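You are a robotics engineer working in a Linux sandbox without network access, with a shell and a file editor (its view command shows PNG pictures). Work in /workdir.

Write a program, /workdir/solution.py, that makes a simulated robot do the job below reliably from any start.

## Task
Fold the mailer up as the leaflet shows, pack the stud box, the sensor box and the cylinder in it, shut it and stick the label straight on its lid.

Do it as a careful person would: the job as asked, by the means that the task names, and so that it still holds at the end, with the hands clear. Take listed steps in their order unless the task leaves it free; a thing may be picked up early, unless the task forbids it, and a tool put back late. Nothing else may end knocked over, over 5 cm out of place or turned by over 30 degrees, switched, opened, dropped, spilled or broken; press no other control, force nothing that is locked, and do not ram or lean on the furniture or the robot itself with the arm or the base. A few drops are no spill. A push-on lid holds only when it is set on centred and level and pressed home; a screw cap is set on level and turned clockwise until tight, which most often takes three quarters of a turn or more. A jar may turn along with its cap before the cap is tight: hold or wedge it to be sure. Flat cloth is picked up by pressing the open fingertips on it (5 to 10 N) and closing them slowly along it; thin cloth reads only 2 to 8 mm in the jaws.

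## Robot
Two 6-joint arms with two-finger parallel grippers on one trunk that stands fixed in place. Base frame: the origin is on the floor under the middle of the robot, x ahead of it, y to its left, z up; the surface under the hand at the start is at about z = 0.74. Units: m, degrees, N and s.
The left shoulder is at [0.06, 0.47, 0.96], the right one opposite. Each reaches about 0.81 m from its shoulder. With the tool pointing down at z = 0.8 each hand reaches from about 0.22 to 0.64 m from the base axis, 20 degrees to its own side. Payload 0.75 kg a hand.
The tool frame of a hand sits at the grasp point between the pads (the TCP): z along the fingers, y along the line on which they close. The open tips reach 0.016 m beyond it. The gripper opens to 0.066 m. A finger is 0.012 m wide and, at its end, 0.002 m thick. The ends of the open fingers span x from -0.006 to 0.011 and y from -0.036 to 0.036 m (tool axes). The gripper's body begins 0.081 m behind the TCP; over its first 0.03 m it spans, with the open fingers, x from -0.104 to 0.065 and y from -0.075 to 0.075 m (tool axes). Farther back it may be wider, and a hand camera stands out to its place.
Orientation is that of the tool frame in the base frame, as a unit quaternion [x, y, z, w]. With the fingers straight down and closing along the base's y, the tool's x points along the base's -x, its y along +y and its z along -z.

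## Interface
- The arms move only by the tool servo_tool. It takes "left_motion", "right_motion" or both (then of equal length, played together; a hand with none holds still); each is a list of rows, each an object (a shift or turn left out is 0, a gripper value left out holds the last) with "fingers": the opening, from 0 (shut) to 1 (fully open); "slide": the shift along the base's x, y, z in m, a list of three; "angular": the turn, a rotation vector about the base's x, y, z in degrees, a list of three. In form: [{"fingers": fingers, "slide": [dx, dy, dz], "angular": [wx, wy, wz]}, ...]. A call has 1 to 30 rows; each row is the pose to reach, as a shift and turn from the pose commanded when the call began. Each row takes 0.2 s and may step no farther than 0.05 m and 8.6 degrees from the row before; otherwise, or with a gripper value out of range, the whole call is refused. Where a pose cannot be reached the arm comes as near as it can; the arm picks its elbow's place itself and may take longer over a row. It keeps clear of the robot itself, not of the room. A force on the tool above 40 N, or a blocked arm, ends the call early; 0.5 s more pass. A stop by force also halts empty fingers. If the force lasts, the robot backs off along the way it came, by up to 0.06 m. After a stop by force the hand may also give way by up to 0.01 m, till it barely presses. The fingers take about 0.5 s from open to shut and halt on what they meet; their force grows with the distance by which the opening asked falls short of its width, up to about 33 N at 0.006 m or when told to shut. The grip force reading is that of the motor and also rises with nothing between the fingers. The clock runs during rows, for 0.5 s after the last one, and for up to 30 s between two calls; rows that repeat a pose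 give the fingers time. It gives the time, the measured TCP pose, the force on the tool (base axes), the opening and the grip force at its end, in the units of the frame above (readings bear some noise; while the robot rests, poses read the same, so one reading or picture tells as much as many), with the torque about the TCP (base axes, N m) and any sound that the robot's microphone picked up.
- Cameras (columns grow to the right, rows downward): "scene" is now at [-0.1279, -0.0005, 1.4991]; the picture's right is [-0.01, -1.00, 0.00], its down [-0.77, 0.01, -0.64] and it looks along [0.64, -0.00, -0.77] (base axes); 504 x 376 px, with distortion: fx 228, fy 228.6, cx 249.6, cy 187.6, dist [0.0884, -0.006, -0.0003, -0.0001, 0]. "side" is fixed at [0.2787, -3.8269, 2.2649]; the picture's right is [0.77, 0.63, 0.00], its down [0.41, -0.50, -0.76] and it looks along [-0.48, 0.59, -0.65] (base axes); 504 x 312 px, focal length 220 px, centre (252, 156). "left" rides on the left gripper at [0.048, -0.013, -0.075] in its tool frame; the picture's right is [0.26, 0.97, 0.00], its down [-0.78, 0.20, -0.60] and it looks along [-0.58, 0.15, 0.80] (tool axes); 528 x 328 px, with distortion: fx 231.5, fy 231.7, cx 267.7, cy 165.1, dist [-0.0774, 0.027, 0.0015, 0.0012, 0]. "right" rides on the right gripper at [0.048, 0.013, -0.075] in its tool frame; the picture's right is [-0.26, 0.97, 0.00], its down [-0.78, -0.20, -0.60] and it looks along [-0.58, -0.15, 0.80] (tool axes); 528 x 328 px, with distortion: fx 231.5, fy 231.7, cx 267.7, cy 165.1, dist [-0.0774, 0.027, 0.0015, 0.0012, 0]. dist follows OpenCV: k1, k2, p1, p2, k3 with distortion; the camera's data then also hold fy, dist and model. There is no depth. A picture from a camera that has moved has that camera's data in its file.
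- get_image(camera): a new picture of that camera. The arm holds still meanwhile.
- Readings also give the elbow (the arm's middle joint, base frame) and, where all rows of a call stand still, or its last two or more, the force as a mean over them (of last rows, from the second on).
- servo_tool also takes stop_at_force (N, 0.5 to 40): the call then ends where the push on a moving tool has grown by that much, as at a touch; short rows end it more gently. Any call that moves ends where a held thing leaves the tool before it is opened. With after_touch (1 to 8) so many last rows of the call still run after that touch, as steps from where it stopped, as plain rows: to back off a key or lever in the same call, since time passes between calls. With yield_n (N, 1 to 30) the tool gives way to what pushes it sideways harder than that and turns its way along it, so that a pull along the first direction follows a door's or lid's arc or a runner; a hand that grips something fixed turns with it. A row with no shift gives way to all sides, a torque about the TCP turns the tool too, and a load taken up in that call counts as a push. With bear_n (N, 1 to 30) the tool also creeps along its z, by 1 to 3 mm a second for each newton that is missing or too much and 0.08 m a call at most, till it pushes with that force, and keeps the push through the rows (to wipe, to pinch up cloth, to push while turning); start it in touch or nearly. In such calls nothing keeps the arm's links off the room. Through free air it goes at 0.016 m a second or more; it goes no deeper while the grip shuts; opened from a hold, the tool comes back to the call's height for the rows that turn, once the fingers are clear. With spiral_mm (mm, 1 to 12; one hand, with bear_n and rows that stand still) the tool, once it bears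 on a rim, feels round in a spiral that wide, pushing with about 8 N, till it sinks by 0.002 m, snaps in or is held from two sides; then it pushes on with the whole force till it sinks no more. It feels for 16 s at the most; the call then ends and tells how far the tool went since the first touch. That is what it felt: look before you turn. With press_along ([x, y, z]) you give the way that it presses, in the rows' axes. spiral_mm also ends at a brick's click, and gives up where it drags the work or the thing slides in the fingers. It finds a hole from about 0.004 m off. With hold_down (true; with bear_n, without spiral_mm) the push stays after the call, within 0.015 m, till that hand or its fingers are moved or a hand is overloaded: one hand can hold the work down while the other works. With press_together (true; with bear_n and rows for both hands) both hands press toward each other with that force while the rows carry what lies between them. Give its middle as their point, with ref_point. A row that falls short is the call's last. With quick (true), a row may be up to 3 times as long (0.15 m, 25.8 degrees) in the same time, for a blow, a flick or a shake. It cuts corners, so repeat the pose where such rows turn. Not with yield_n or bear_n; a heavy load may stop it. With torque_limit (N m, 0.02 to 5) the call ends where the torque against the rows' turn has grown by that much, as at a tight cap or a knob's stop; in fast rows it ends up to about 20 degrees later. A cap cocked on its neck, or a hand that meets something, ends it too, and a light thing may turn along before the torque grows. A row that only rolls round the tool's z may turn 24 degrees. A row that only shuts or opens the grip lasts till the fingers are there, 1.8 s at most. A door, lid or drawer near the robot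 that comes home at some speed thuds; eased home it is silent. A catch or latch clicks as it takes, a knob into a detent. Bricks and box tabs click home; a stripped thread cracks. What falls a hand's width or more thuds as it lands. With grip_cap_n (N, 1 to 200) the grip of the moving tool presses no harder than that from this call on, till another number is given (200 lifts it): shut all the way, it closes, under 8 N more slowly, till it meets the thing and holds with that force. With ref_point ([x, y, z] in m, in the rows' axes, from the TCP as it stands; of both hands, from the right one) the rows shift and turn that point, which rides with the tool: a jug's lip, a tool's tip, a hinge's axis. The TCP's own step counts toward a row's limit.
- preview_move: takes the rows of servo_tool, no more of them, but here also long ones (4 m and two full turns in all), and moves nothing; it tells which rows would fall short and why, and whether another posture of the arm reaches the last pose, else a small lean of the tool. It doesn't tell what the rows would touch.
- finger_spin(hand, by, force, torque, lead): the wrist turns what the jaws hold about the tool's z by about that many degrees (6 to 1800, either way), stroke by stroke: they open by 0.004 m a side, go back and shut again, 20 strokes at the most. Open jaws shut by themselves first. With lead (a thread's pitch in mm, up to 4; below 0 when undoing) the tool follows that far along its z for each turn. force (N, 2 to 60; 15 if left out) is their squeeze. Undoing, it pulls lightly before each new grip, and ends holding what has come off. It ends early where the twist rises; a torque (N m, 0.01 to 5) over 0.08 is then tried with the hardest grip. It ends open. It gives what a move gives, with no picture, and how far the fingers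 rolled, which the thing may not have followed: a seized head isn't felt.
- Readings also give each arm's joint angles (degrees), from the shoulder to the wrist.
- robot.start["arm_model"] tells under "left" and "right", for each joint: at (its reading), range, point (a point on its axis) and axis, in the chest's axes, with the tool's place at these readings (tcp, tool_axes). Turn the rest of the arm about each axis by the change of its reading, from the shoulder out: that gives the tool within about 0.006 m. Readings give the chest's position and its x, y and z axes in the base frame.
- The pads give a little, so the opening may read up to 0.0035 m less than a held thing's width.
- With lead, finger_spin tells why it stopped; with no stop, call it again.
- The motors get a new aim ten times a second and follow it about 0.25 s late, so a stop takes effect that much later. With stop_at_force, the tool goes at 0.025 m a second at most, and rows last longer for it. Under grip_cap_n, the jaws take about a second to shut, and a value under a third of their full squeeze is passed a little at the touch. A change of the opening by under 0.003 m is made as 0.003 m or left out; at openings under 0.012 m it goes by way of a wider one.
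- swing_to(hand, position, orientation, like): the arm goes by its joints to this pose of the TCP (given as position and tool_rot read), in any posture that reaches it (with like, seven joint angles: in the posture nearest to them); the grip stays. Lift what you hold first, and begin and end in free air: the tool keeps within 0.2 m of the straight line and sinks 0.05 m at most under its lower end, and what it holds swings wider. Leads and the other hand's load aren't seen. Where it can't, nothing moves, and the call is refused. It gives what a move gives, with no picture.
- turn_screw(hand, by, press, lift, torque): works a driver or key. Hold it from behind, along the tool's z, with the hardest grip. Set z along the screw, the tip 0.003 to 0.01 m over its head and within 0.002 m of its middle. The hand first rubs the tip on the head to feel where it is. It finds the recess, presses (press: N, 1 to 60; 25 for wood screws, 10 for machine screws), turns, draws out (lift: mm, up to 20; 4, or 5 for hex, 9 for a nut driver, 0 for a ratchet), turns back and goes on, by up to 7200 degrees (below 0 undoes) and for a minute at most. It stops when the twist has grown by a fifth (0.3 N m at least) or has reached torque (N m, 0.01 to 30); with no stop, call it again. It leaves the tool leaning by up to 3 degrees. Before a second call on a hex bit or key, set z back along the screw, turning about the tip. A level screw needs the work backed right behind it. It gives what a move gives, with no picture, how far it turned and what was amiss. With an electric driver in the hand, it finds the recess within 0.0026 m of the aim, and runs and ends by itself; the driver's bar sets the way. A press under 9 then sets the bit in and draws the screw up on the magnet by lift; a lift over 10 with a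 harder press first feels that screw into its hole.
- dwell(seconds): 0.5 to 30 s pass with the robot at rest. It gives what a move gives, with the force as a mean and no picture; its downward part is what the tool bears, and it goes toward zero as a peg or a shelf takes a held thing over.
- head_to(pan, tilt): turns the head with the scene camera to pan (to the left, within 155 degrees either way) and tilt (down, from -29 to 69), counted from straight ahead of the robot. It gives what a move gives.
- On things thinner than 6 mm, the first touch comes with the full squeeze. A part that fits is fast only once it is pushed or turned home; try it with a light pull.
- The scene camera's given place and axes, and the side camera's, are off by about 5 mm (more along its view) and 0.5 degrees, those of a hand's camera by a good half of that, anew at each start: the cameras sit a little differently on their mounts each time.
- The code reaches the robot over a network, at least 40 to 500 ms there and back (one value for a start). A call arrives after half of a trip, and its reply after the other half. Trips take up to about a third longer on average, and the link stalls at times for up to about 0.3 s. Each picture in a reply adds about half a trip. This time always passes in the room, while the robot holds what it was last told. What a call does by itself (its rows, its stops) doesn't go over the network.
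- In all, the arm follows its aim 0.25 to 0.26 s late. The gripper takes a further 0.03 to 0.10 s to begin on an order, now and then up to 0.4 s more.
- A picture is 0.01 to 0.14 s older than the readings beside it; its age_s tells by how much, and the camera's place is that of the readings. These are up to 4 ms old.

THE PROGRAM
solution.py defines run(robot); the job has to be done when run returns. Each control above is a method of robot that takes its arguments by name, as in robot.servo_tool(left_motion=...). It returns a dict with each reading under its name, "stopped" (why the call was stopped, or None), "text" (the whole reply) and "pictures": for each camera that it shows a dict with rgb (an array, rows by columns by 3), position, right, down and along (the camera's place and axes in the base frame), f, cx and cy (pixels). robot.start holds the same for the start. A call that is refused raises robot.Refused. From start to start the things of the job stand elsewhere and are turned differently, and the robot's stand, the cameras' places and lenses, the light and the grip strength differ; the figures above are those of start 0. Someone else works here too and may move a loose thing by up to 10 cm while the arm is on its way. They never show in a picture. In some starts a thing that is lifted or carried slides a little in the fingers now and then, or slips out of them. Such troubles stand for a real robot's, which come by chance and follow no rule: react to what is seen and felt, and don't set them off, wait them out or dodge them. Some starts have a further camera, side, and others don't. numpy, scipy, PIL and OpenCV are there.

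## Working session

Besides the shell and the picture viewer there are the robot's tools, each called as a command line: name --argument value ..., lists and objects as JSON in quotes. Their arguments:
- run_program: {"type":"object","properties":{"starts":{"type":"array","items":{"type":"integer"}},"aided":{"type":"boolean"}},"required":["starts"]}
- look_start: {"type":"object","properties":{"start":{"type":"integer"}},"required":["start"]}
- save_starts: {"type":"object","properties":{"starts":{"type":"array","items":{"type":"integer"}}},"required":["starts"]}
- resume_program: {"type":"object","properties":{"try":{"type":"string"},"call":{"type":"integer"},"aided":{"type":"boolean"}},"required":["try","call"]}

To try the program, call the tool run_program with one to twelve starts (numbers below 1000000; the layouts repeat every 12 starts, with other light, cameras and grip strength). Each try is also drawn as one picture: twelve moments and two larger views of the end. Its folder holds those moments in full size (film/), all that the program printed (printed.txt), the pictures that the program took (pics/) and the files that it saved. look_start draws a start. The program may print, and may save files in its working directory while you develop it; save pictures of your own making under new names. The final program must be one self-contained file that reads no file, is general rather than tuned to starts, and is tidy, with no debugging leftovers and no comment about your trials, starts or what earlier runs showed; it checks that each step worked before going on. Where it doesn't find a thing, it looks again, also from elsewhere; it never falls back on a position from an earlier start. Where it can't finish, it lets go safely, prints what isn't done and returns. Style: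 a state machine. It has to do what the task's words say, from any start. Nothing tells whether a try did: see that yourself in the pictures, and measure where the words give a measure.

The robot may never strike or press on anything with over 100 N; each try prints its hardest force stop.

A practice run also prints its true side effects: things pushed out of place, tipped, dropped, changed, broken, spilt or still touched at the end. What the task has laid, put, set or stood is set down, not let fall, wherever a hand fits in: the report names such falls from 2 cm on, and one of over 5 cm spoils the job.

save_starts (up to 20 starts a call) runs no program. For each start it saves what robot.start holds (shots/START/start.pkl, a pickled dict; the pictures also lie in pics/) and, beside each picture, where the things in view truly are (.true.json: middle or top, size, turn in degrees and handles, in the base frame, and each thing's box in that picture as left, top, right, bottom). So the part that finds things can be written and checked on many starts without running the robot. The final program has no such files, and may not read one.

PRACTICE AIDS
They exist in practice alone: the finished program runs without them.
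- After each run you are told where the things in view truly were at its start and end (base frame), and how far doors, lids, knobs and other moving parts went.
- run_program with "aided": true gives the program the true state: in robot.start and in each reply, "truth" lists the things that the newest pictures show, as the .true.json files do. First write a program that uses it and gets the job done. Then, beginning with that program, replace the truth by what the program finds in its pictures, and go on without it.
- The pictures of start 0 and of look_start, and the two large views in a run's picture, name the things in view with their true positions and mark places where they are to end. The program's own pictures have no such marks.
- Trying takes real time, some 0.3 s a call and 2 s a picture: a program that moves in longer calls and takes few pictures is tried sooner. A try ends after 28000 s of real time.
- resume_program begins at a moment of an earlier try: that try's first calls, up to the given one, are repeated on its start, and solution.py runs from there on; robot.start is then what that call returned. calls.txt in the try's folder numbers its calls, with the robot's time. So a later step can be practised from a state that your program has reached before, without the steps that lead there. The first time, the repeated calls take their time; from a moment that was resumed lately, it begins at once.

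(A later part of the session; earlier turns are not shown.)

run_program --starts '[0,4,8,11]' --aided true

```text
start 0: the program ran to its end; ended at 354 s after 194 calls; force stops 0; side effects: spares box is still touched; picture: runs/071_start0/film.png
truly, at the start (base frame, m): mailer middle [0.329, 0.059, 0.741], turned -108.0 degrees; stud box middle [0.405, 0.331, 0.749], turned 165.0 degrees; mailer inside top [0.333, 0.058, 0.743], turned -108.0 degrees; sensor box middle [0.588, 0.24, 0.748], turned -63.0 degrees; cylinder middle [0.439, 0.439, 0.748], turned 104.0 degrees; label middle [0.444, -0.253, 0.815], turned -125.0 degrees; mailer back wall middle [0.413, 0.032, 0.741], turned to -0.0 degrees (shut 90.0, open 0.0); mailer right back ear middle [0.374, -0.082, 0.741], turned to 0.0 degrees (shut 90.0, open 0.0); mailer right outer wall middle [0.289, -0.064, 0.741], turned to -0.0 degrees (shut 90.0, open 0.0); mailer left inner wall middle [0.391, 0.249, 0.741], turned to 0.0 degrees (shut 90.0, open 0.0); mailer left wall top middle [0.38, 0.216, 0.741], turned to 0.0 degrees (shut 90.0, open 0.0); mailer right wall top middle [0.278, -0.098, 0.741], turned to 0.0 degrees (shut 90.0, open 0.0); mailer left outer wall middle [0.369, 0.183, 0.741], turned to -0.0 degrees (shut 90.0, open 0.0); mailer lid middle [0.495, 0.005, 0.741], turned to -0.0 degrees (shut 90.0, open 0.0); mailer front wall middle [0.246, 0.086, 0.741], turned to 0.0 degrees (shut 90.0, open 0.0); mailer left front ear middle [0.284, 0.2, 0.741], turned to -0.0 degrees (shut 90.0, open 0.0)
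truly, at the end (base frame, m): mailer middle [0.407, 0.066, 0.741], turned -91.0 degrees; stud box middle [0.343, 0.394, 0.749], turned 165.0 degrees; mailer inside top [0.411, 0.066, 0.743], turned -91.0 degrees; sensor box middle [0.58, 0.314, 0.748], turned -64.0 degrees; cylinder middle [0.439, 0.439, 0.748], turned 104.0 degrees; label middle [0.444, -0.253, 0.815], turned -125.0 degrees; mailer right outer wall middle [0.406, -0.064, 0.742], turned to 0.0 degrees (shut 90.0, open 0.0); mailer right back ear middle [0.475, -0.054, 0.769], turned to -11.0 degrees (shut 90.0, open 0.0); mailer back wall middle [0.472, 0.065, 0.772], turned to 73.6 degrees (shut 90.0, open 0.0); mailer right wall top middle [0.405, -0.099, 0.742], turned to 0.4 degrees (shut 90.0, open 0.0); mailer front wall middle [0.319, 0.067, 0.742], turned to 0.0 degrees (shut 90.0, open 0.0); mailer right front ear middle [0.319, -0.053, 0.742], turned to 0.0 degrees (shut 90.0, open 0.0); mailer right inner wall middle [0.405, -0.133, 0.742], turned to -0.0 degrees (shut 90.0, open 0.0); mailer right lid wing middle [0.529, -0.045, 0.828], turned to 0.0 degrees (shut 90.0, open 0.0); mailer lid middle [0.53, 0.065, 0.828], turned to -45.6 degrees (shut 90.0, open 0.0); mailer left front ear middle [0.322, 0.187, 0.742], turned to 0.0 degrees (shut 90.0, open 0.0)
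truly, parts that move: mailer back wall turns from 90 (shut) to 0 (open) degrees: -0 at the start, -0 to 147.2 on the way, 73.6 at the end; mailer right back ear turns from 90 (shut) to 0 (open) degrees: 0 at the start, -26 to 0 on the way, -11 at the end; mailer right outer wall turns from 90 (shut) to 0 (open) degrees: -0 at the start, -0 to -0 on the way, 0 at the end; mailer left inner wall turns from 90 (shut) to 0 (open) degrees: 0 at the start, 0 to 0 on the way, -0 at the end; mailer left wall top turns from 90 (shut) to 0 (open) degrees: 0 at the start, 0 to 0.5 on the way, 0.5 at the end; mailer right wall top turns from 90 (shut) to 0 (open) degrees: 0 at the start, 0 to 0.5 on the way, 0.4 at the end; mailer left outer wall turns from 90 (shut) to 0 (open) degrees: -0 at the start, -0 to 0.1 on the way, -0 at the end; mailer lid turns from 90 (shut) to 0 (open) degrees: -0 at the start, -81.9 to 77.8 on the way, -45.6 at the end
move up@118 move up@134 front wall@134 FAIL@191 Trouble('the front wall could not be lifted') t=352 real=543

start 4: the program ran to its end; ended at 150 s after 91 calls; force stops 0; side effects: spares box is still touched; spares box lid is still touched; spares box left dust is still touched; picture: runs/071_start4/film.png
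truly, at the start (base frame, m): mailer middle [0.293, 0.146, 0.741], turned -59.0 degrees; stud box middle [0.257, 0.369, 0.749], turned -54.0 degrees; mailer inside top [0.296, 0.148, 0.743], turned -59.0 degrees; sensor box middle [0.321, 0.484, 0.748], turned 52.0 degrees; cylinder middle [0.541, 0.376, 0.748], turned -81.0 degrees; label middle [0.262, -0.262, 0.815], turned -103.0 degrees; mailer right front ear middle [0.28, -0.001, 0.741], turned to -0.0 degrees (shut 90.0, open 0.0); mailer right outer wall middle [0.359, 0.034, 0.741], turned to -0.0 degrees (shut 90.0, open 0.0); mailer right wall top middle [0.377, 0.004, 0.741], turned to 0.0 degrees (shut 90.0, open 0.0); mailer front wall middle [0.217, 0.101, 0.741], turned to 0.0 degrees (shut 90.0, open 0.0); mailer right inner wall middle [0.395, -0.025, 0.741], turned to 0.0 degrees (shut 90.0, open 0.0); mailer right back ear middle [0.428, 0.087, 0.741], turned to 0.0 degrees (shut 90.0, open 0.0); mailer back wall middle [0.368, 0.191, 0.741], turned to -0.0 degrees (shut 90.0, open 0.0); mailer left outer wall middle [0.226, 0.258, 0.741], turned to -0.0 degrees (shut 90.0, open 0.0); mailer right lid wing middle [0.499, 0.141, 0.741], turned to 0.0 degrees (shut 90.0, open 0.0); mailer left lid wing middle [0.386, 0.33, 0.741], turned to 0.0 degrees (shut 90.0, open 0.0)
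truly, at the end (base frame, m): mailer middle [0.299, 0.071, 0.741], turned -87.0 degrees; stud box middle [0.416, 0.438, 0.749], turned -54.0 degrees; mailer inside top [0.303, 0.071, 0.743], turned -87.0 degrees; sensor box middle [0.321, 0.484, 0.748], turned 52.0 degrees; cylinder middle [0.541, 0.376, 0.748], turned -81.0 degrees; label middle [0.262, -0.262, 0.815], turned -103.0 degrees; mailer left lid wing middle [0.333, 0.183, 0.838], turned to -0.9 degrees (shut 90.0, open 0.0); mailer back wall middle [0.335, 0.073, 0.765], turned to 131.6 degrees (shut 90.0, open 0.0); mailer left outer wall middle [0.292, 0.201, 0.742], turned to 0.0 degrees (shut 90.0, open 0.0); mailer front wall middle [0.212, 0.066, 0.742], turned to 0.4 degrees (shut 90.0, open 0.0); mailer left back ear middle [0.329, 0.193, 0.764], turned to 0.1 degrees (shut 90.0, open 0.0); mailer tuck flap middle [0.377, 0.075, 0.911], turned to 0.0 degrees (shut 90.0, open 0.0); mailer left front ear middle [0.206, 0.185, 0.742], turned to 0.1 degrees (shut 90.0, open 0.0); mailer lid middle [0.339, 0.073, 0.838], turned to -68.8 degrees (shut 90.0, open 0.0); mailer left wall top middle [0.29, 0.235, 0.742], turned to 0.4 degrees (shut 90.0, open 0.0); mailer left inner wall middle [0.288, 0.27, 0.742], turned to -0.0 degrees (shut 90.0, open 0.0)
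truly, parts that move: mailer right front ear turns from 90 (shut) to 0 (open) degrees: -0 at the start, -0 to 0.1 on the way, 0.1 at the end; mailer right outer wall turns from 90 (shut) to 0 (open) degrees: -0 at the start, -0 to -0 on the way, 0 at the end; mailer right wall top turns from 90 (shut) to 0 (open) degrees: 0 at the start, 0 to 0.4 on the way, 0.4 at the end; mailer front wall turns from 90 (shut) to 0 (open) degrees: 0 at the start, 0 to 0.4 on the way, 0.4 at the end; mailer right inner wall turns from 90 (shut) to 0 (open) degrees: 0 at the start, 0 to 0 on the way, -0 at the end; mailer right back ear turns from 90 (shut) to 0 (open) degrees: 0 at the start, 0 to 0.1 on the way, 0.1 at the end; mailer back wall turns from 90 (shut) to 0 (open) degrees: -0 at the start, -0 to 131.6 on the way, 131.6 at the end; mailer left outer wall turns from 90 (shut) to 0 (open) degrees: -0 at the start, -0 to -0 on the way, 0 at the end
square up@41 square up@56 back wall@61 FAIL@88 Trouble('a move was cut short (out of reach)') t=149 real=205

start 8: the program ran to its end; ended at 273 s after 167 calls; force stops 0; side effects: spares box is still touched; picture: runs/071_start8/film.png
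truly, at the start (base frame, m): mailer middle [0.322, 0.077, 0.741], turned -45.0 degrees; stud box middle [0.286, 0.408, 0.749], turned -96.0 degrees; mailer inside top [0.324, 0.079, 0.743], turned -45.0 degrees; sensor box middle [0.374, 0.439, 0.748], turned 115.0 degrees; cylinder middle [0.496, 0.471, 0.748], turned -9.0 degrees; label middle [0.491, -0.303, 0.815], turned -74.0 degrees; mailer front wall middle [0.26, 0.014, 0.741], turned to 0.0 degrees (shut 90.0, open 0.0); mailer right front ear middle [0.346, -0.069, 0.741], turned to -0.0 degrees (shut 90.0, open 0.0); mailer right outer wall middle [0.414, -0.015, 0.741], turned to -0.0 degrees (shut 90.0, open 0.0); mailer right wall top middle [0.439, -0.039, 0.741], turned to 0.0 degrees (shut 90.0, open 0.0); mailer back wall middle [0.384, 0.139, 0.741], turned to -0.0 degrees (shut 90.0, open 0.0); mailer left outer wall middle [0.229, 0.168, 0.741], turned to -0.0 degrees (shut 90.0, open 0.0); mailer right back ear middle [0.468, 0.054, 0.741], turned to 0.0 degrees (shut 90.0, open 0.0); mailer right inner wall middle [0.463, -0.063, 0.741], turned to 0.0 degrees (shut 90.0, open 0.0); mailer left back ear middle [0.297, 0.223, 0.741], turned to 0.0 degrees (shut 90.0, open 0.0); mailer left lid wing middle [0.366, 0.278, 0.741], turned to 0.0 degrees (shut 90.0, open 0.0)
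truly, at the end (base frame, m): mailer middle [0.411, 0.062, 0.741], turned -94.0 degrees; stud box middle [0.286, 0.408, 0.749], turned -96.0 degrees; sensor box middle [0.374, 0.439, 0.748], turned 115.0 degrees; label middle [0.491, -0.303, 0.815], turned -74.0 degrees; mailer right outer wall middle [0.402, -0.068, 0.742], turned to 0.1 degrees (shut 90.0, open 0.0); mailer right back ear middle [0.474, -0.062, 0.769], turned to -16.4 degrees (shut 90.0, open 0.0); mailer right wall top middle [0.399, -0.103, 0.742], turned to 0.4 degrees (shut 90.0, open 0.0); mailer back wall middle [0.476, 0.057, 0.772], turned to 74.8 degrees (shut 90.0, open 0.0); mailer front wall middle [0.324, 0.068, 0.742], turned to 0.0 degrees (shut 90.0, open 0.0); mailer right front ear middle [0.316, -0.052, 0.742], turned to 0.0 degrees (shut 90.0, open 0.0); mailer right inner wall middle [0.397, -0.137, 0.742], turned to -0.0 degrees (shut 90.0, open 0.0); mailer right lid wing middle [0.526, -0.057, 0.827], turned to 0.0 degrees (shut 90.0, open 0.0); mailer lid middle [0.533, 0.053, 0.827], turned to -48.7 degrees (shut 90.0, open 0.0); mailer left front ear middle [0.333, 0.187, 0.742], turned to 0.0 degrees (shut 90.0, open 0.0); mailer left outer wall middle [0.42, 0.191, 0.742], turned to 0.0 degrees (shut 90.0, open 0.0); mailer tuck flap middle [0.608, 0.047, 0.862], turned to -1.3 degrees (shut 90.0, open 0.0)
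truly, parts that move: mailer front wall turns from 90 (shut) to 0 (open) degrees: 0 at the start, 0 to 2.4 on the way, 0 at the end; mailer right front ear turns from 90 (shut) to 0 (open) degrees: -0 at the start, -0 to 0.1 on the way, 0 at the end; mailer right outer wall turns from 90 (shut) to 0 (open) degrees: -0 at the start, -0 to 0.1 on the way, 0.1 at the end; mailer right wall top turns from 90 (shut) to 0 (open) degrees: 0 at the start, 0 to 0.5 on the way, 0.4 at the end; mailer back wall turns from 90 (shut) to 0 (open) degrees: -0 at the start, -0 to 132.7 on the way, 74.8 at the end; mailer left outer wall turns from 90 (shut) to 0 (open) degrees: -0 at the start, -0 to 0.1 on the way, 0 at the end; mailer right back ear turns from 90 (shut) to 0 (open) degrees: 0 at the start, -36 to 0.1 on the way, -16.4 at the end; mailer right inner wall turns from 90 (shut) to 0 (open) degrees: 0 at the start, 0 to 0 on the way, -0 at the end
move up@87 move up@103 front wall@103 FAIL@164 Trouble('the front wall could not be lifted') t=272 real=420

start 11: the program ran to its end; ended at 338 s after 220 calls; force stops 0; side effects: spares box is still touched; picture: runs/071_start11/film.png
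truly, at the start (base frame, m): mailer middle [0.307, 0.045, 0.741], turned -88.0 degrees; stud box middle [0.276, 0.355, 0.749], turned -68.0 degrees; mailer inside top [0.311, 0.045, 0.743], turned -88.0 degrees; sensor box middle [0.373, 0.356, 0.748], turned -68.0 degrees; cylinder middle [0.478, 0.301, 0.748], turned -88.0 degrees; label middle [0.282, -0.276, 0.815], turned -82.0 degrees; mailer left inner wall middle [0.302, 0.244, 0.741], turned to 0.0 degrees (shut 90.0, open 0.0); mailer right outer wall middle [0.311, -0.085, 0.741], turned to -0.0 degrees (shut 90.0, open 0.0); mailer left lid wing middle [0.479, 0.16, 0.741], turned to 0.0 degrees (shut 90.0, open 0.0); mailer right front ear middle [0.224, -0.078, 0.741], turned to -0.0 degrees (shut 90.0, open 0.0); mailer left back ear middle [0.391, 0.167, 0.741], turned to 0.0 degrees (shut 90.0, open 0.0); mailer right wall top middle [0.312, -0.12, 0.741], turned to 0.0 degrees (shut 90.0, open 0.0); mailer left wall top middle [0.303, 0.209, 0.741], turned to 0.0 degrees (shut 90.0, open 0.0); mailer front wall middle [0.22, 0.042, 0.741], turned to 0.0 degrees (shut 90.0, open 0.0); mailer right back ear middle [0.397, -0.073, 0.741], turned to 0.0 degrees (shut 90.0, open 0.0); mailer right inner wall middle [0.313, -0.154, 0.741], turned to 0.0 degrees (shut 90.0, open 0.0)
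truly, at the end (base frame, m): mailer middle [0.406, 0.061, 0.741], turned -93.0 degrees; stud box middle [0.283, 0.46, 0.749], turned -68.0 degrees; mailer inside top [0.41, 0.061, 0.743], turned -93.0 degrees; sensor box middle [0.382, 0.4, 0.748], turned -91.0 degrees; label middle [0.282, -0.276, 0.815], turned -82.0 degrees; mailer right outer wall middle [0.398, -0.069, 0.742], turned to 0.0 degrees (shut 90.0, open 0.0); mailer right back ear middle [0.469, -0.062, 0.769], turned to -13.4 degrees (shut 90.0, open 0.0); mailer right wall top middle [0.396, -0.104, 0.742], turned to 0.4 degrees (shut 90.0, open 0.0); mailer back wall middle [0.471, 0.057, 0.772], turned to 73.6 degrees (shut 90.0, open 0.0); mailer right front ear middle [0.312, -0.054, 0.742], turned to 0.0 degrees (shut 90.0, open 0.0); mailer front wall middle [0.318, 0.066, 0.742], turned to 0.2 degrees (shut 90.0, open 0.0); mailer right inner wall middle [0.394, -0.138, 0.742], turned to -0.0 degrees (shut 90.0, open 0.0); mailer right lid wing middle [0.523, -0.057, 0.826], turned to -0.0 degrees (shut 90.0, open 0.0); mailer lid middle [0.529, 0.054, 0.826], turned to -47.5 degrees (shut 90.0, open 0.0); mailer left front ear middle [0.326, 0.186, 0.742], turned to 0.1 degrees (shut 90.0, open 0.0); mailer left outer wall middle [0.413, 0.191, 0.742], turned to 0.0 degrees (shut 90.0, open 0.0)
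truly, parts that move: mailer left inner wall turns from 90 (shut) to 0 (open) degrees: 0 at the start, 0 to 0 on the way, 0 at the end; mailer right outer wall turns from 90 (shut) to 0 (open) degrees: -0 at the start, -0 to -0 on the way, 0 at the end; mailer left lid wing turns from 90 (shut) to 0 (open) degrees: 0 at the start, -1.8 to 6.3 on the way, -0.6 at the end; mailer right front ear turns from 90 (shut) to 0 (open) degrees: -0 at the start, -0 to 0.1 on the way, 0 at the end; mailer left back ear turns from 90 (shut) to 0 (open) degrees: 0 at the start, -29.9 to 0 on the way, -13.5 at the end; mailer right wall top turns from 90 (shut) to 0 (open) degrees: 0 at the start, 0 to 0.5 on the way, 0.4 at the end; mailer left wall top turns from 90 (shut) to 0 (open) degrees: 0 at the start, 0 to 0.5 on the way, 0.5 at the end; mailer front wall turns from 90 (shut) to 0 (open) degrees: 0 at the start, 0 to 4.2 on the way, 0.2 at the end
move up@145 move up@161 front wall@161 FAIL@217 Trouble('the front wall could not be lifted') t=337 real=530
```

```bash
cd /workdir; ls; wc -l src/* dev/*.py
```

```text
build.sh
dev
mont.py
old
pics
runs
shots
solution.py
src
start0
    84 src/10_base.py
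   270 src/20_arm.py
    48 src/25_box.py
   110 src/27_bench.py
   239 src/30_view.py
     9 src/40_survey.py
   122 src/50_hand.py
   206 src/60_fold.py
    43 src/65_pack.py
    82 src/70_shut.py
    45 src/75_label.py
   407 src/90_job.py
     2 dev/a1.py
     9 dev/c1.py
    14 dev/c2.py
    11 dev/c3.py
    10 dev/c4.py
    10 dev/c5.py
    11 dev/c6.py
    19 dev/c7.py
    23 dev/c8.py
    87 dev/clear.py
    19 dev/e1.py
    10 dev/e10.py
    24 dev/e11.py
    29 dev/e12.py
     9 dev/e13.py
    16 dev/e14.py
    18 dev/e15.py
    13 dev/e16.py
     6 dev/e17.py
     9 dev/e18.py
    11 dev/e19.py
    33 dev/e2.py
    10 dev/e20.py
     7 dev/e21.py
    16 dev/e22.py
    15 dev/e23.py
    10 dev/e24.py
    11 dev/e25.py
    11 dev/e26.py
    14 dev/e27.py
    15 dev/e28.py
    38 dev/e3.py
    32 dev/e4.py
    24 dev/e5.py
    20 dev/e6.py
    15 dev/e7.py
    19 dev/e8.py
    22 dev/e9.py
    47 dev/flat.py
   148 dev/harness.py
    41 dev/kin.py
     7 dev/lib.py
     6 dev/sub.py
    19 dev/t1.py
    15 dev/t2.py
    12 dev/top.py
  2632 total
```

```bash
cd /workdir; cat src/10_base.py src/20_arm.py src/25_box.py
```

```text
import itertools
import re

import numpy as np
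import cv2
from scipy.ndimage import map_coordinates
from scipy.optimize import least_squares
from scipy.spatial.transform import Rotation

SIDES = ('left', 'right')
SIGN = {'left': 1, 'right': -1}
MM = 0.001
TABLE = 0.74                                  # height of the bench top
DOWN = np.diag([-1.0, 1.0, -1.0])             # tool axes with the fingers straight down
TIP = np.array([3.3, 0.0, 16.0]) * MM         # middle of the fingertips in the tool frame
FULL_OPENING = 0.066


class Trouble(Exception):
    """A step that cannot be finished."""


def rot(axis, degrees):
    return spin(np.radians(degrees) * np.eye(3)['xyz'.index(axis)])


def spin(vector):
    return cv2.Rodrigues(np.asarray(vector, float))[0]


def unspin(matrix):
    return Rotation.from_matrix(matrix).as_rotvec()


def unit(v):
    v = np.asarray(v, float)
    return v / (np.linalg.norm(v, axis=-1, keepdims=True) + 1e-12)


def wrap(degrees, period=360):
    return (degrees + period / 2) % period - period / 2


def attitude(yaw, lean_x=0.0, lean_y=0.0):
    """Tool axes: fingers down, turned by yaw, the wrist leaning toward +x and +y (degrees)."""
    return spin(np.radians([-lean_y, lean_x, 0.0])) @ rot('z', yaw) @ DOWN


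def pointing(along, camera_side):
    """Tool axes with the fingers along one direction and the hand camera toward another."""
    z = unit(along)
    y = unit(np.cross(z, camera_side))
    return np.array([np.cross(y, z), y, z]).T


def polar(centre, outward, radius, degrees):
    """A point on an upright circle; the angle counts upward from the level direction outward."""
    a = np.radians(degrees)
    return np.asarray(centre, float) + radius * (np.cos(a) * np.r_[outward, 0] + [0, 0, np.sin(a)])


class Place:
    """A frame on the bench top. Its own coordinates are in mm."""

    def __init__(self, x, y, angle):
        self.x, self.y, self.angle = x, y, angle
        self.origin, self.R = np.array([x, y, TABLE]), rot('z', angle)

    def world(self, local):
        return np.asarray(local, float) * MM @ self.R.T + self.origin

    def local(self, world):
        return (np.asarray(world) - self.origin) @ self.R / MM

    def pose(self, point, axes, at=TIP):
        """The TCP pose that puts the tool's point `at` on a local point, with local tool axes."""
        R = self.R @ axes
        return self.world(point) - R @ at, R

    def shifted(self, dx, dy, turn):
        return Place(self.x + dx, self.y + dy, self.angle + turn)

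    def __repr__(self):
        return '(%.4f, %.4f, %.1f)' % (self.x, self.y, self.angle)


# ---------------------------------------------------------------- arms

CAMERA_AT = {'left': np.array([48.0, -13.0, -75.0]) * MM, 'right': np.array([48.0, 13.0, -75.0]) * MM}
CAMERA_AXES = {'left': Rotation.from_matrix([[0.2555, -0.7753, -0.5776], [0.9668, 0.2052, 0.1521],
                                             [0.0, -0.5973, 0.802]]).as_matrix()}
CAMERA_AXES['right'] = np.diag([1, -1, 1]) @ CAMERA_AXES['left'] @ np.diag([-1, 1, 1])
JOINTS = [0, 1, 3, 4, 5, 6]
# Joint behaviour in radians; the terms "per lever" scale with the hand's lever arm about the joint.
STICTION = np.radians([0.18, 0.40, 0.42, 0.17, 0.25, 0.20])
STICTION_PER_LEVER = np.radians([0, 1.4, 0, 0, 0, 0])
SAG_PER_LEVER = np.radians([0, 2.9, 1.1, 1.0, 1.0, 0])
FLEX_PER_LEVER = np.radians([0, 0.2, 1.7, 1.0, 0, 0])
STIFFNESS = np.array([134.0, 300.0, 400.0, 53.0, 110.0, 15.0])     # N m per radian
REVERSAL = np.radians([0.06, 0.08, 0.10, 0.15, 0.15, 0.2])


def hand_spheres(side, opening):
    """Spheres (x, y, z, radius in the tool frame) that cover a hand."""
    fingers = [(x, s * (opening / MM / 2 + y), z, r) for s in (1, -1) for x, y, z, r in
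               ((3, 1, 11, 5), (2, 4, 0, 9), (0, 8, -20, 15), (-1, 13, -45, 24), (-4, 13, -66, 24))]
    rail = [(x, y, -90, 20) for x in (-17, 7) for y in (-62, -31, 0, 31, 62)]
    rest = [(44, -13 * SIGN[side], -86, 24), (-52, 0, -118, 32), (-88, 0, -118, 32),
            (0, 0, -125, 42), (0, 0, -165, 42), (0, 0, -205, 45)]
    return np.array(fingers + rail + rest) * MM


class Arm:
    """One arm: its kinematics, its calibration and what it was last told."""

    def __init__(self, start, side):
        model = start['arm_model'][side]
        chest = np.array(start['chest position'])
        self.side = side
        self.zero = np.radians(np.array(model['at'])[JOINTS])
        self.limits = np.radians(np.array(model['range'])[JOINTS])
        self.points = np.array(model['point'])[JOINTS] + chest
        self.axes = unit(np.array(model['axis'])[JOINTS])
        self.tcp = np.array(model['tcp']) + chest
        self.tool = Rotation.from_matrix(np.array(model['tool_axes']).T).as_matrix()
        self.cal = np.zeros(15)               # joint offsets, camera shift, camera turn, base shift
        self.read(start)
        self.goal = self.q.copy()             # motor angles that are wanted
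        self.slack = np.zeros(6)              # -1..1: the side on which each joint's friction is taken up
        self.load = np.zeros(3)               # the force that the fingertips are to bear on the work
        self.cargo = np.zeros((0, 4))         # spheres that cover what the hand holds
        self.sent = self.aim(self.goal)

    def read(self, reply):
        side = self.side
        q = np.radians(np.array(reply[side + '_joint angles'])[JOINTS])
        self.q = self.solve(np.array(reply[side + '_position']),
                            Rotation.from_quat(reply[side + '_tool_rot']).as_matrix(), q, true=False)[0]
        self.width = reply[side + '_grip_width']
        self.force = np.array(reply[side + '_contact_force'])

    def chain(self, q):
        """TCP position, tool axes and Jacobian of the ideal arm."""
        R, t, axes, points = np.eye(3), np.zeros(3), [], []
        for axis, point, turn in zip(self.axes, self.points, q - self.zero):
            axes.append(R @ axis)
            points.append(R @ point + t)
            step = spin(axis * turn)
            t = t + R @ (point - step @ point)
            R = R @ step
        p, axes = R @ self.tcp + t, np.array(axes)
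        return p, R @ self.tool, np.vstack([np.cross(axes, p - np.array(points)).T, axes.T])

    def levers(self, q):
        _, R, J = self.chain(q)
        return -(J[:3] + np.cross(J[3:].T, -0.12 * R[:, 2]).T)[2]

    def pose(self, q=None, cal=None):
        """The true TCP pose at given motor angles (by default, where the arm is)."""
        q = self.q if q is None else q
        cal = self.cal if cal is None else cal
        p, R, _ = self.chain(q + cal[:6] - FLEX_PER_LEVER * self.levers(q))
        return p + cal[12:15], R

    def camera(self, q=None, cal=None):
        cal = self.cal if cal is None else cal
        p, R = self.pose(q, cal)
        return p + R @ (CAMERA_AT[self.side] + cal[6:9]), R @ CAMERA_AXES[self.side] @ spin(cal[9:12])

    def tip(self, at=TIP):
        p, R = self.pose()
        return p + R @ at

    def solve(self, p, R, q, true=True):
        """Motor angles for a pose, and whether the arm can take them."""
        if true:
            p, q = p - self.cal[12:15], q + self.cal[:6]
        for _ in range(40):
            p0, R0, J = self.chain(q)
            error = np.r_[p - p0, unspin(R @ R0.T)]
            if np.abs(error).max() < 1e-5:
                break
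            step = np.linalg.solve(J.T @ J + 1e-6 * np.eye(6), J.T @ error)
            q = q + step * min(1.0, 0.3 / np.abs(step).max())
        if true:
            q = q - self.cal[:6] + FLEX_PER_LEVER * self.levers(q - self.cal[:6])
        inside = np.all(q > self.limits[:, 0] + 0.05) and np.all(q < self.limits[:, 1] - 0.05)
        return q, bool(np.abs(error).max() < 1e-3 and inside and q[2] > np.radians(22))

    def natural(self, p, R):
        """A first guess of the motor angles for a pose: elbow up, forearm rolled as little as it can be."""
        wrist = p - 0.2 * R[:, 2] - self.points[1]
        heading = np.arctan2(wrist[1], wrist[0])
        q = np.array([heading * np.sign(self.axes[0][2]), 0.3, 1.7, 0.0, 0.0, 0.0])
        for _ in range(8):
            at, axes, J = self.chain(q)
            J = J[:3, :3] + np.cross(J[3:, :3].T, -0.2 * axes[:, 2]).T
            q[:3] += np.clip(np.linalg.lstsq(J, wrist + self.points[1] - at + 0.2 * axes[:, 2], rcond=1e-3)[0], -0.4, 0.4)
        _, axes, J = self.chain(q)
        along, across = J[3:, 3], J[3:, 4]
        forward = along * np.sign(along @ axes[:, 2])
        bend = np.cross(forward, R[:, 2])
        q[3] = np.arctan2(np.cross(across, bend) @ along, across @ bend)
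        q[4] = np.arctan2(np.linalg.norm(bend), forward @ R[:, 2])
        _, axes, J = self.chain(q)
        q[5] = np.arctan2(np.cross(axes[:, 0], R[:, 0]) @ J[3:, 5], axes[:, 0] @ R[:, 0])
        return q

    def reach(self, p, R):
        """Motor angles for a pose, in the natural posture; None if it is out of reach."""
        q, fine = self.solve(p, R, self.natural(p, R))
        return q if fine else None

    def spheres(self, postures, opening):
        """For each posture the middles of the spheres that cover hand and forearm; and their radii."""
        R, t, joints = np.eye(3)[None], np.zeros((1, 3)), []
        for axis, point, turn in zip(self.axes, self.points, (np.atleast_2d(postures) + self.cal[:6] - self.zero).T):
            joints.append(R @ point + t)
            step = Rotation.from_rotvec(np.outer(turn, axis)).as_matrix()
            t, R = t + np.einsum('nij,nj->ni', R * np.ones_like(step), point - step @ point), R @ step
        hand = np.vstack([hand_spheres(self.side, opening), self.cargo])
        forearm = joints[4][:, None] + np.linspace(0.2, 1, 5)[:, None] * (joints[2] - joints[4])[:, None]
        middles = (R @ self.tcp + t)[:, None] + hand[:, :3] @ (R @ self.tool).transpose(0, 2, 1)
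        return np.concatenate([middles, forearm], 1), np.r_[hand[:, 3], [0.04] * 5]

    def aim(self, q):
        """The pose to command so that the joints come to q against sag, friction and the load."""
        levers = self.levers(q)
        _, R, J = self.chain(q)
        bend = (J[:3] + np.cross(J[3:].T, R @ TIP).T).T @ self.load / STIFFNESS
        friction = self.slack * (STICTION + STICTION_PER_LEVER * np.abs(levers))
        return self.chain(q - SAG_PER_LEVER * levers + friction + bend)[:2]

    def advance(self, q, load):
        """Takes q as the next goal and gives the pose to command for it."""
        self.slack = np.clip(self.slack + (q - self.goal) / REVERSAL, -1, 1)
        self.goal, self.load = q, load
        return self.aim(q)

    def rebase(self):
        """In free air: takes the measured angles as the ones that the present command leads to."""
        self.goal, self.load = self.q.copy(), np.zeros(3)
        self.sent = self.aim(self.q)

    def miss(self):
        """How far the fingertips are from their goal, as a vector."""
        p, R = self.pose(self.goal)
        return self.tip() - p - R @ TIP


class Hands:
    """Moves both arms along paths of true TCP poses."""

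    def __init__(self, robot):
        self.robot = robot
        self.arms = {side: Arm(robot.start, side) for side in SIDES}
        self.reply = robot.start
        self.clicks = 0

    def __getitem__(self, side):
        return self.arms[side]

    def take(self, reply):
        self.reply = reply
        self.clicks += sum(line.count('click') for line in reply['text'].split('\n') if line.startswith('heard'))
        for arm in self.arms.values():
            arm.read(reply)

    def trace(self, paths, speed):
        """Motor angles, one set a row, along straight lines through each hand's poses; and the rows of each leg."""
        plans, counts = {side: [self.arms[side].goal] for side in paths}, []
        last = {side: self.arms[side].pose(self.arms[side].goal) for side in paths}
        for poses in zip(*paths.values()):
            legs = {side: (last[side][0] + last[side][1] @ TIP, p + R @ TIP, unspin(R @ last[side][1].T))
                    for side, (p, R) in zip(paths, poses)}
            counts.append(1 + int(max(max(np.linalg.norm(b - a) / (0.2 * speed), np.degrees(np.linalg.norm(turn)) / 5.5)
                                      for a, b, turn in legs.values())))
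            for side, (a, b, turn) in legs.items():
                for f in np.arange(1, counts[-1] + 1) / counts[-1]:
                    R = spin(turn * f) @ last[side][1]
                    q, fine = self.arms[side].solve(a + (b - a) * f - R @ TIP, R, plans[side][-1])
                    if not fine:
                        raise Trouble('the %s hand cannot reach %s' % (side, np.round(b, 3)))
                    plans[side].append(q)
            last = dict(zip(paths, poses))
        return {side: plan[1:] for side, plan in plans.items()}, counts

    def play(self, plans, fingers=None, loads=None, **options):
        """Moves through motor angles. For each hand, fingers and loads give a value, or values in turn."""
        fingers, loads = fingers or {}, loads or {}
        count = max(map(len, plans.values()))
        aims = [{} for _ in range(count)]
        for side, plan in plans.items():
            arm = self.arms[side]
            marks = np.vstack([arm.load, loads.get(side, arm.load)])
            widths = np.atleast_1d(fingers.get(side, np.nan))
            for i, aim in enumerate(aims):
                force = np.array([np.interp((i + 1) / count, np.linspace(0, 1, len(marks)), m) for m in marks.T])
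                aim[side] = (*arm.advance(plan[-(-(i + 1) * len(plan) // count) - 1], force), widths[min(i, len(widths) - 1)])
        aims.append(aims[-1])
        while aims:
            aims = aims[self.send(aims, **options):]

    def send(self, aims, carrying=False, stride=0.045, **options):
        """Sends as many aims (pose and opening, by hand) as fit into one call. Gives the number that are done."""
        first = last = {side: self.arms[side].sent for side in aims[0]}
        call, source = {side + '_motion': [] for side in first}, []
        for i, aim in enumerate(aims):
            ways = {s: (aim[s][0] - last[s][0], unspin(aim[s][1] @ last[s][1].T)) for s in aim}
            parts = 1 + min(29, int(max(max(np.linalg.norm(shift) / stride, np.linalg.norm(turn) / 0.14)
                                        for shift, turn in ways.values())))
            if len(source) + parts > 30:
                break
            for side, (shift, turn) in ways.items():
                for f in np.arange(1, parts + 1) / parts:
                    row = {'slide': (last[side][0] + f * shift - first[side][0]).tolist(),
                           'angular': np.degrees(unspin(spin(f * turn) @ last[side][1] @ first[side][1].T)).tolist()}
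                    if np.isfinite(aim[side][2]):
                        row['fingers'] = float(np.clip(aim[side][2] / FULL_OPENING, 0, 1))
                    call[side + '_motion'].append(row)
                self.arms[side].sent = aim[side][:2]
            source, last = source + [i] * parts, aim
        self.take(self.robot.servo_tool(**call, **options))
        stopped = self.reply['stopped'] or 'out of reach' * ('approached as far' in self.reply['text'])
        if not stopped:
            return source[-1] + 1
        goals = {side: self.arms[side].goal for side in first}
        for side in first:
            self.arms[side].slack[:] = 0
            self.arms[side].rebase()
        row = re.search(r'row (\d+)', stopped)
        if 'left the tool' in stopped and row and not carrying:
            for side in first:
                self.arms[side].goal = goals[side]
            return min(source[min(int(row[1]), len(source)) - 1], len(aims) - 1)
        raise Trouble('a move was cut short (%s)' % stopped)

    def settle(self, sides, within=1.2 * MM, tries=3):
        """In free air: corrects the arms till their fingertips are on their goals."""
        goals = {side: self.arms[side].goal for side in sides}
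        for attempt in range(tries + 1):
            off = {side: [goals[side]] for side in sides if np.linalg.norm(self.arms[side].miss()) > within}
            for side in sides:
                self.arms[side].rebase()
            if not off or attempt == tries:
                break
            self.play(off)

    def dwell(self, seconds):
        self.take(self.robot.dwell(seconds=seconds))

    def shoot(self, camera):
        picture = self.robot.get_image(camera=camera)['pictures'][camera]
        return View(picture, self.arms.get(camera))


# ---------------------------------------------------------------- the mailer

def mirrored(half):
    return list(half) + [(x, -y) for x, y in half[::-1]]


def panel_table():
    """For each panel: its parent, a point on its crease, the crease's axis, and its outline on the flat blank."""
    panels = {'floor': (None, (0, 0), (0, 0), mirrored([(-56.5, 98.2), (56.5, 98.2)])),
              'front': ('floor', (-56.5, 0), (0, 1), mirrored([(-56.5, 95), (-119.5, 95)])),
              'back': ('floor', (56.5, 0), (0, -1), mirrored([(56.5, 95), (119.5, 95)])),
              'lid': ('back', (119.5, 0), (0, -1), mirrored([(119.5, 87), (229.5, 87)])),
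              'flap': ('lid', (229.5, 0), (0, -1), mirrored([(229.5, 83), (270, 83), (283, 77), (288.7, 64)]))}
    ear = [(60, 95), (60, 147.5), (103, 147.5), (117, 122), (117, 95)]
    for side, s in SIGN.items():
        for name, parent, outline in (
                ('outer', 'floor', [(-58, 98.2), (-58, 161.3), (58, 161.3), (58, 98.2)]),
                ('top', side + ' outer', [(-55, 161.3), (-55, 168.1), (55, 168.1), (55, 161.3)]),
                ('inner', side + ' top', [(-54.5, 168.1), (-52.5, 230), (52.5, 230), (54.5, 168.1)]),
                ('front ear', 'front', [(-x, y) for x, y in ear]),
                ('back ear', 'back', ear),
                ('wing', 'lid', [(121, 87), (127, 103.5), (136.5, 117.5), (150, 130.5), (169, 141), (204.5, 141),
                                 (223.5, 87)])):
            panels[side + ' ' + name] = (parent, (0, s * outline[0][1]), (s, 0), [(x, s * y) for x, y in outline])
    return panels


PANELS = panel_table()
CARD = 3.0                                    # thickness of the card in mm; the creases lie in its middle


def panel_frames(folds):
    """For each panel the turn and shift that take its points on the flat blank to where they are folded to."""
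    frames = {'floor': (np.eye(3), np.zeros(3))}
    for name, (parent, point, axis, _) in PANELS.items():
        if parent:
            R, t = frames[parent]
            turn, point = spin(np.radians(folds.get(name, 0.0)) * np.r_[axis, 0]), np.r_[point, CARD / 2]
            frames[name] = (R @ turn, R @ (point - turn @ point) + t)
    return frames


def on_panel(name, folds, x, y, lift=0.0):
    """Where a point of the flat blank is once folded; lift counts from the middle of the card to its upper face."""
    R, t = panel_frames(folds)[name]
    return R @ [x, y, CARD / 2 + lift] + t
```

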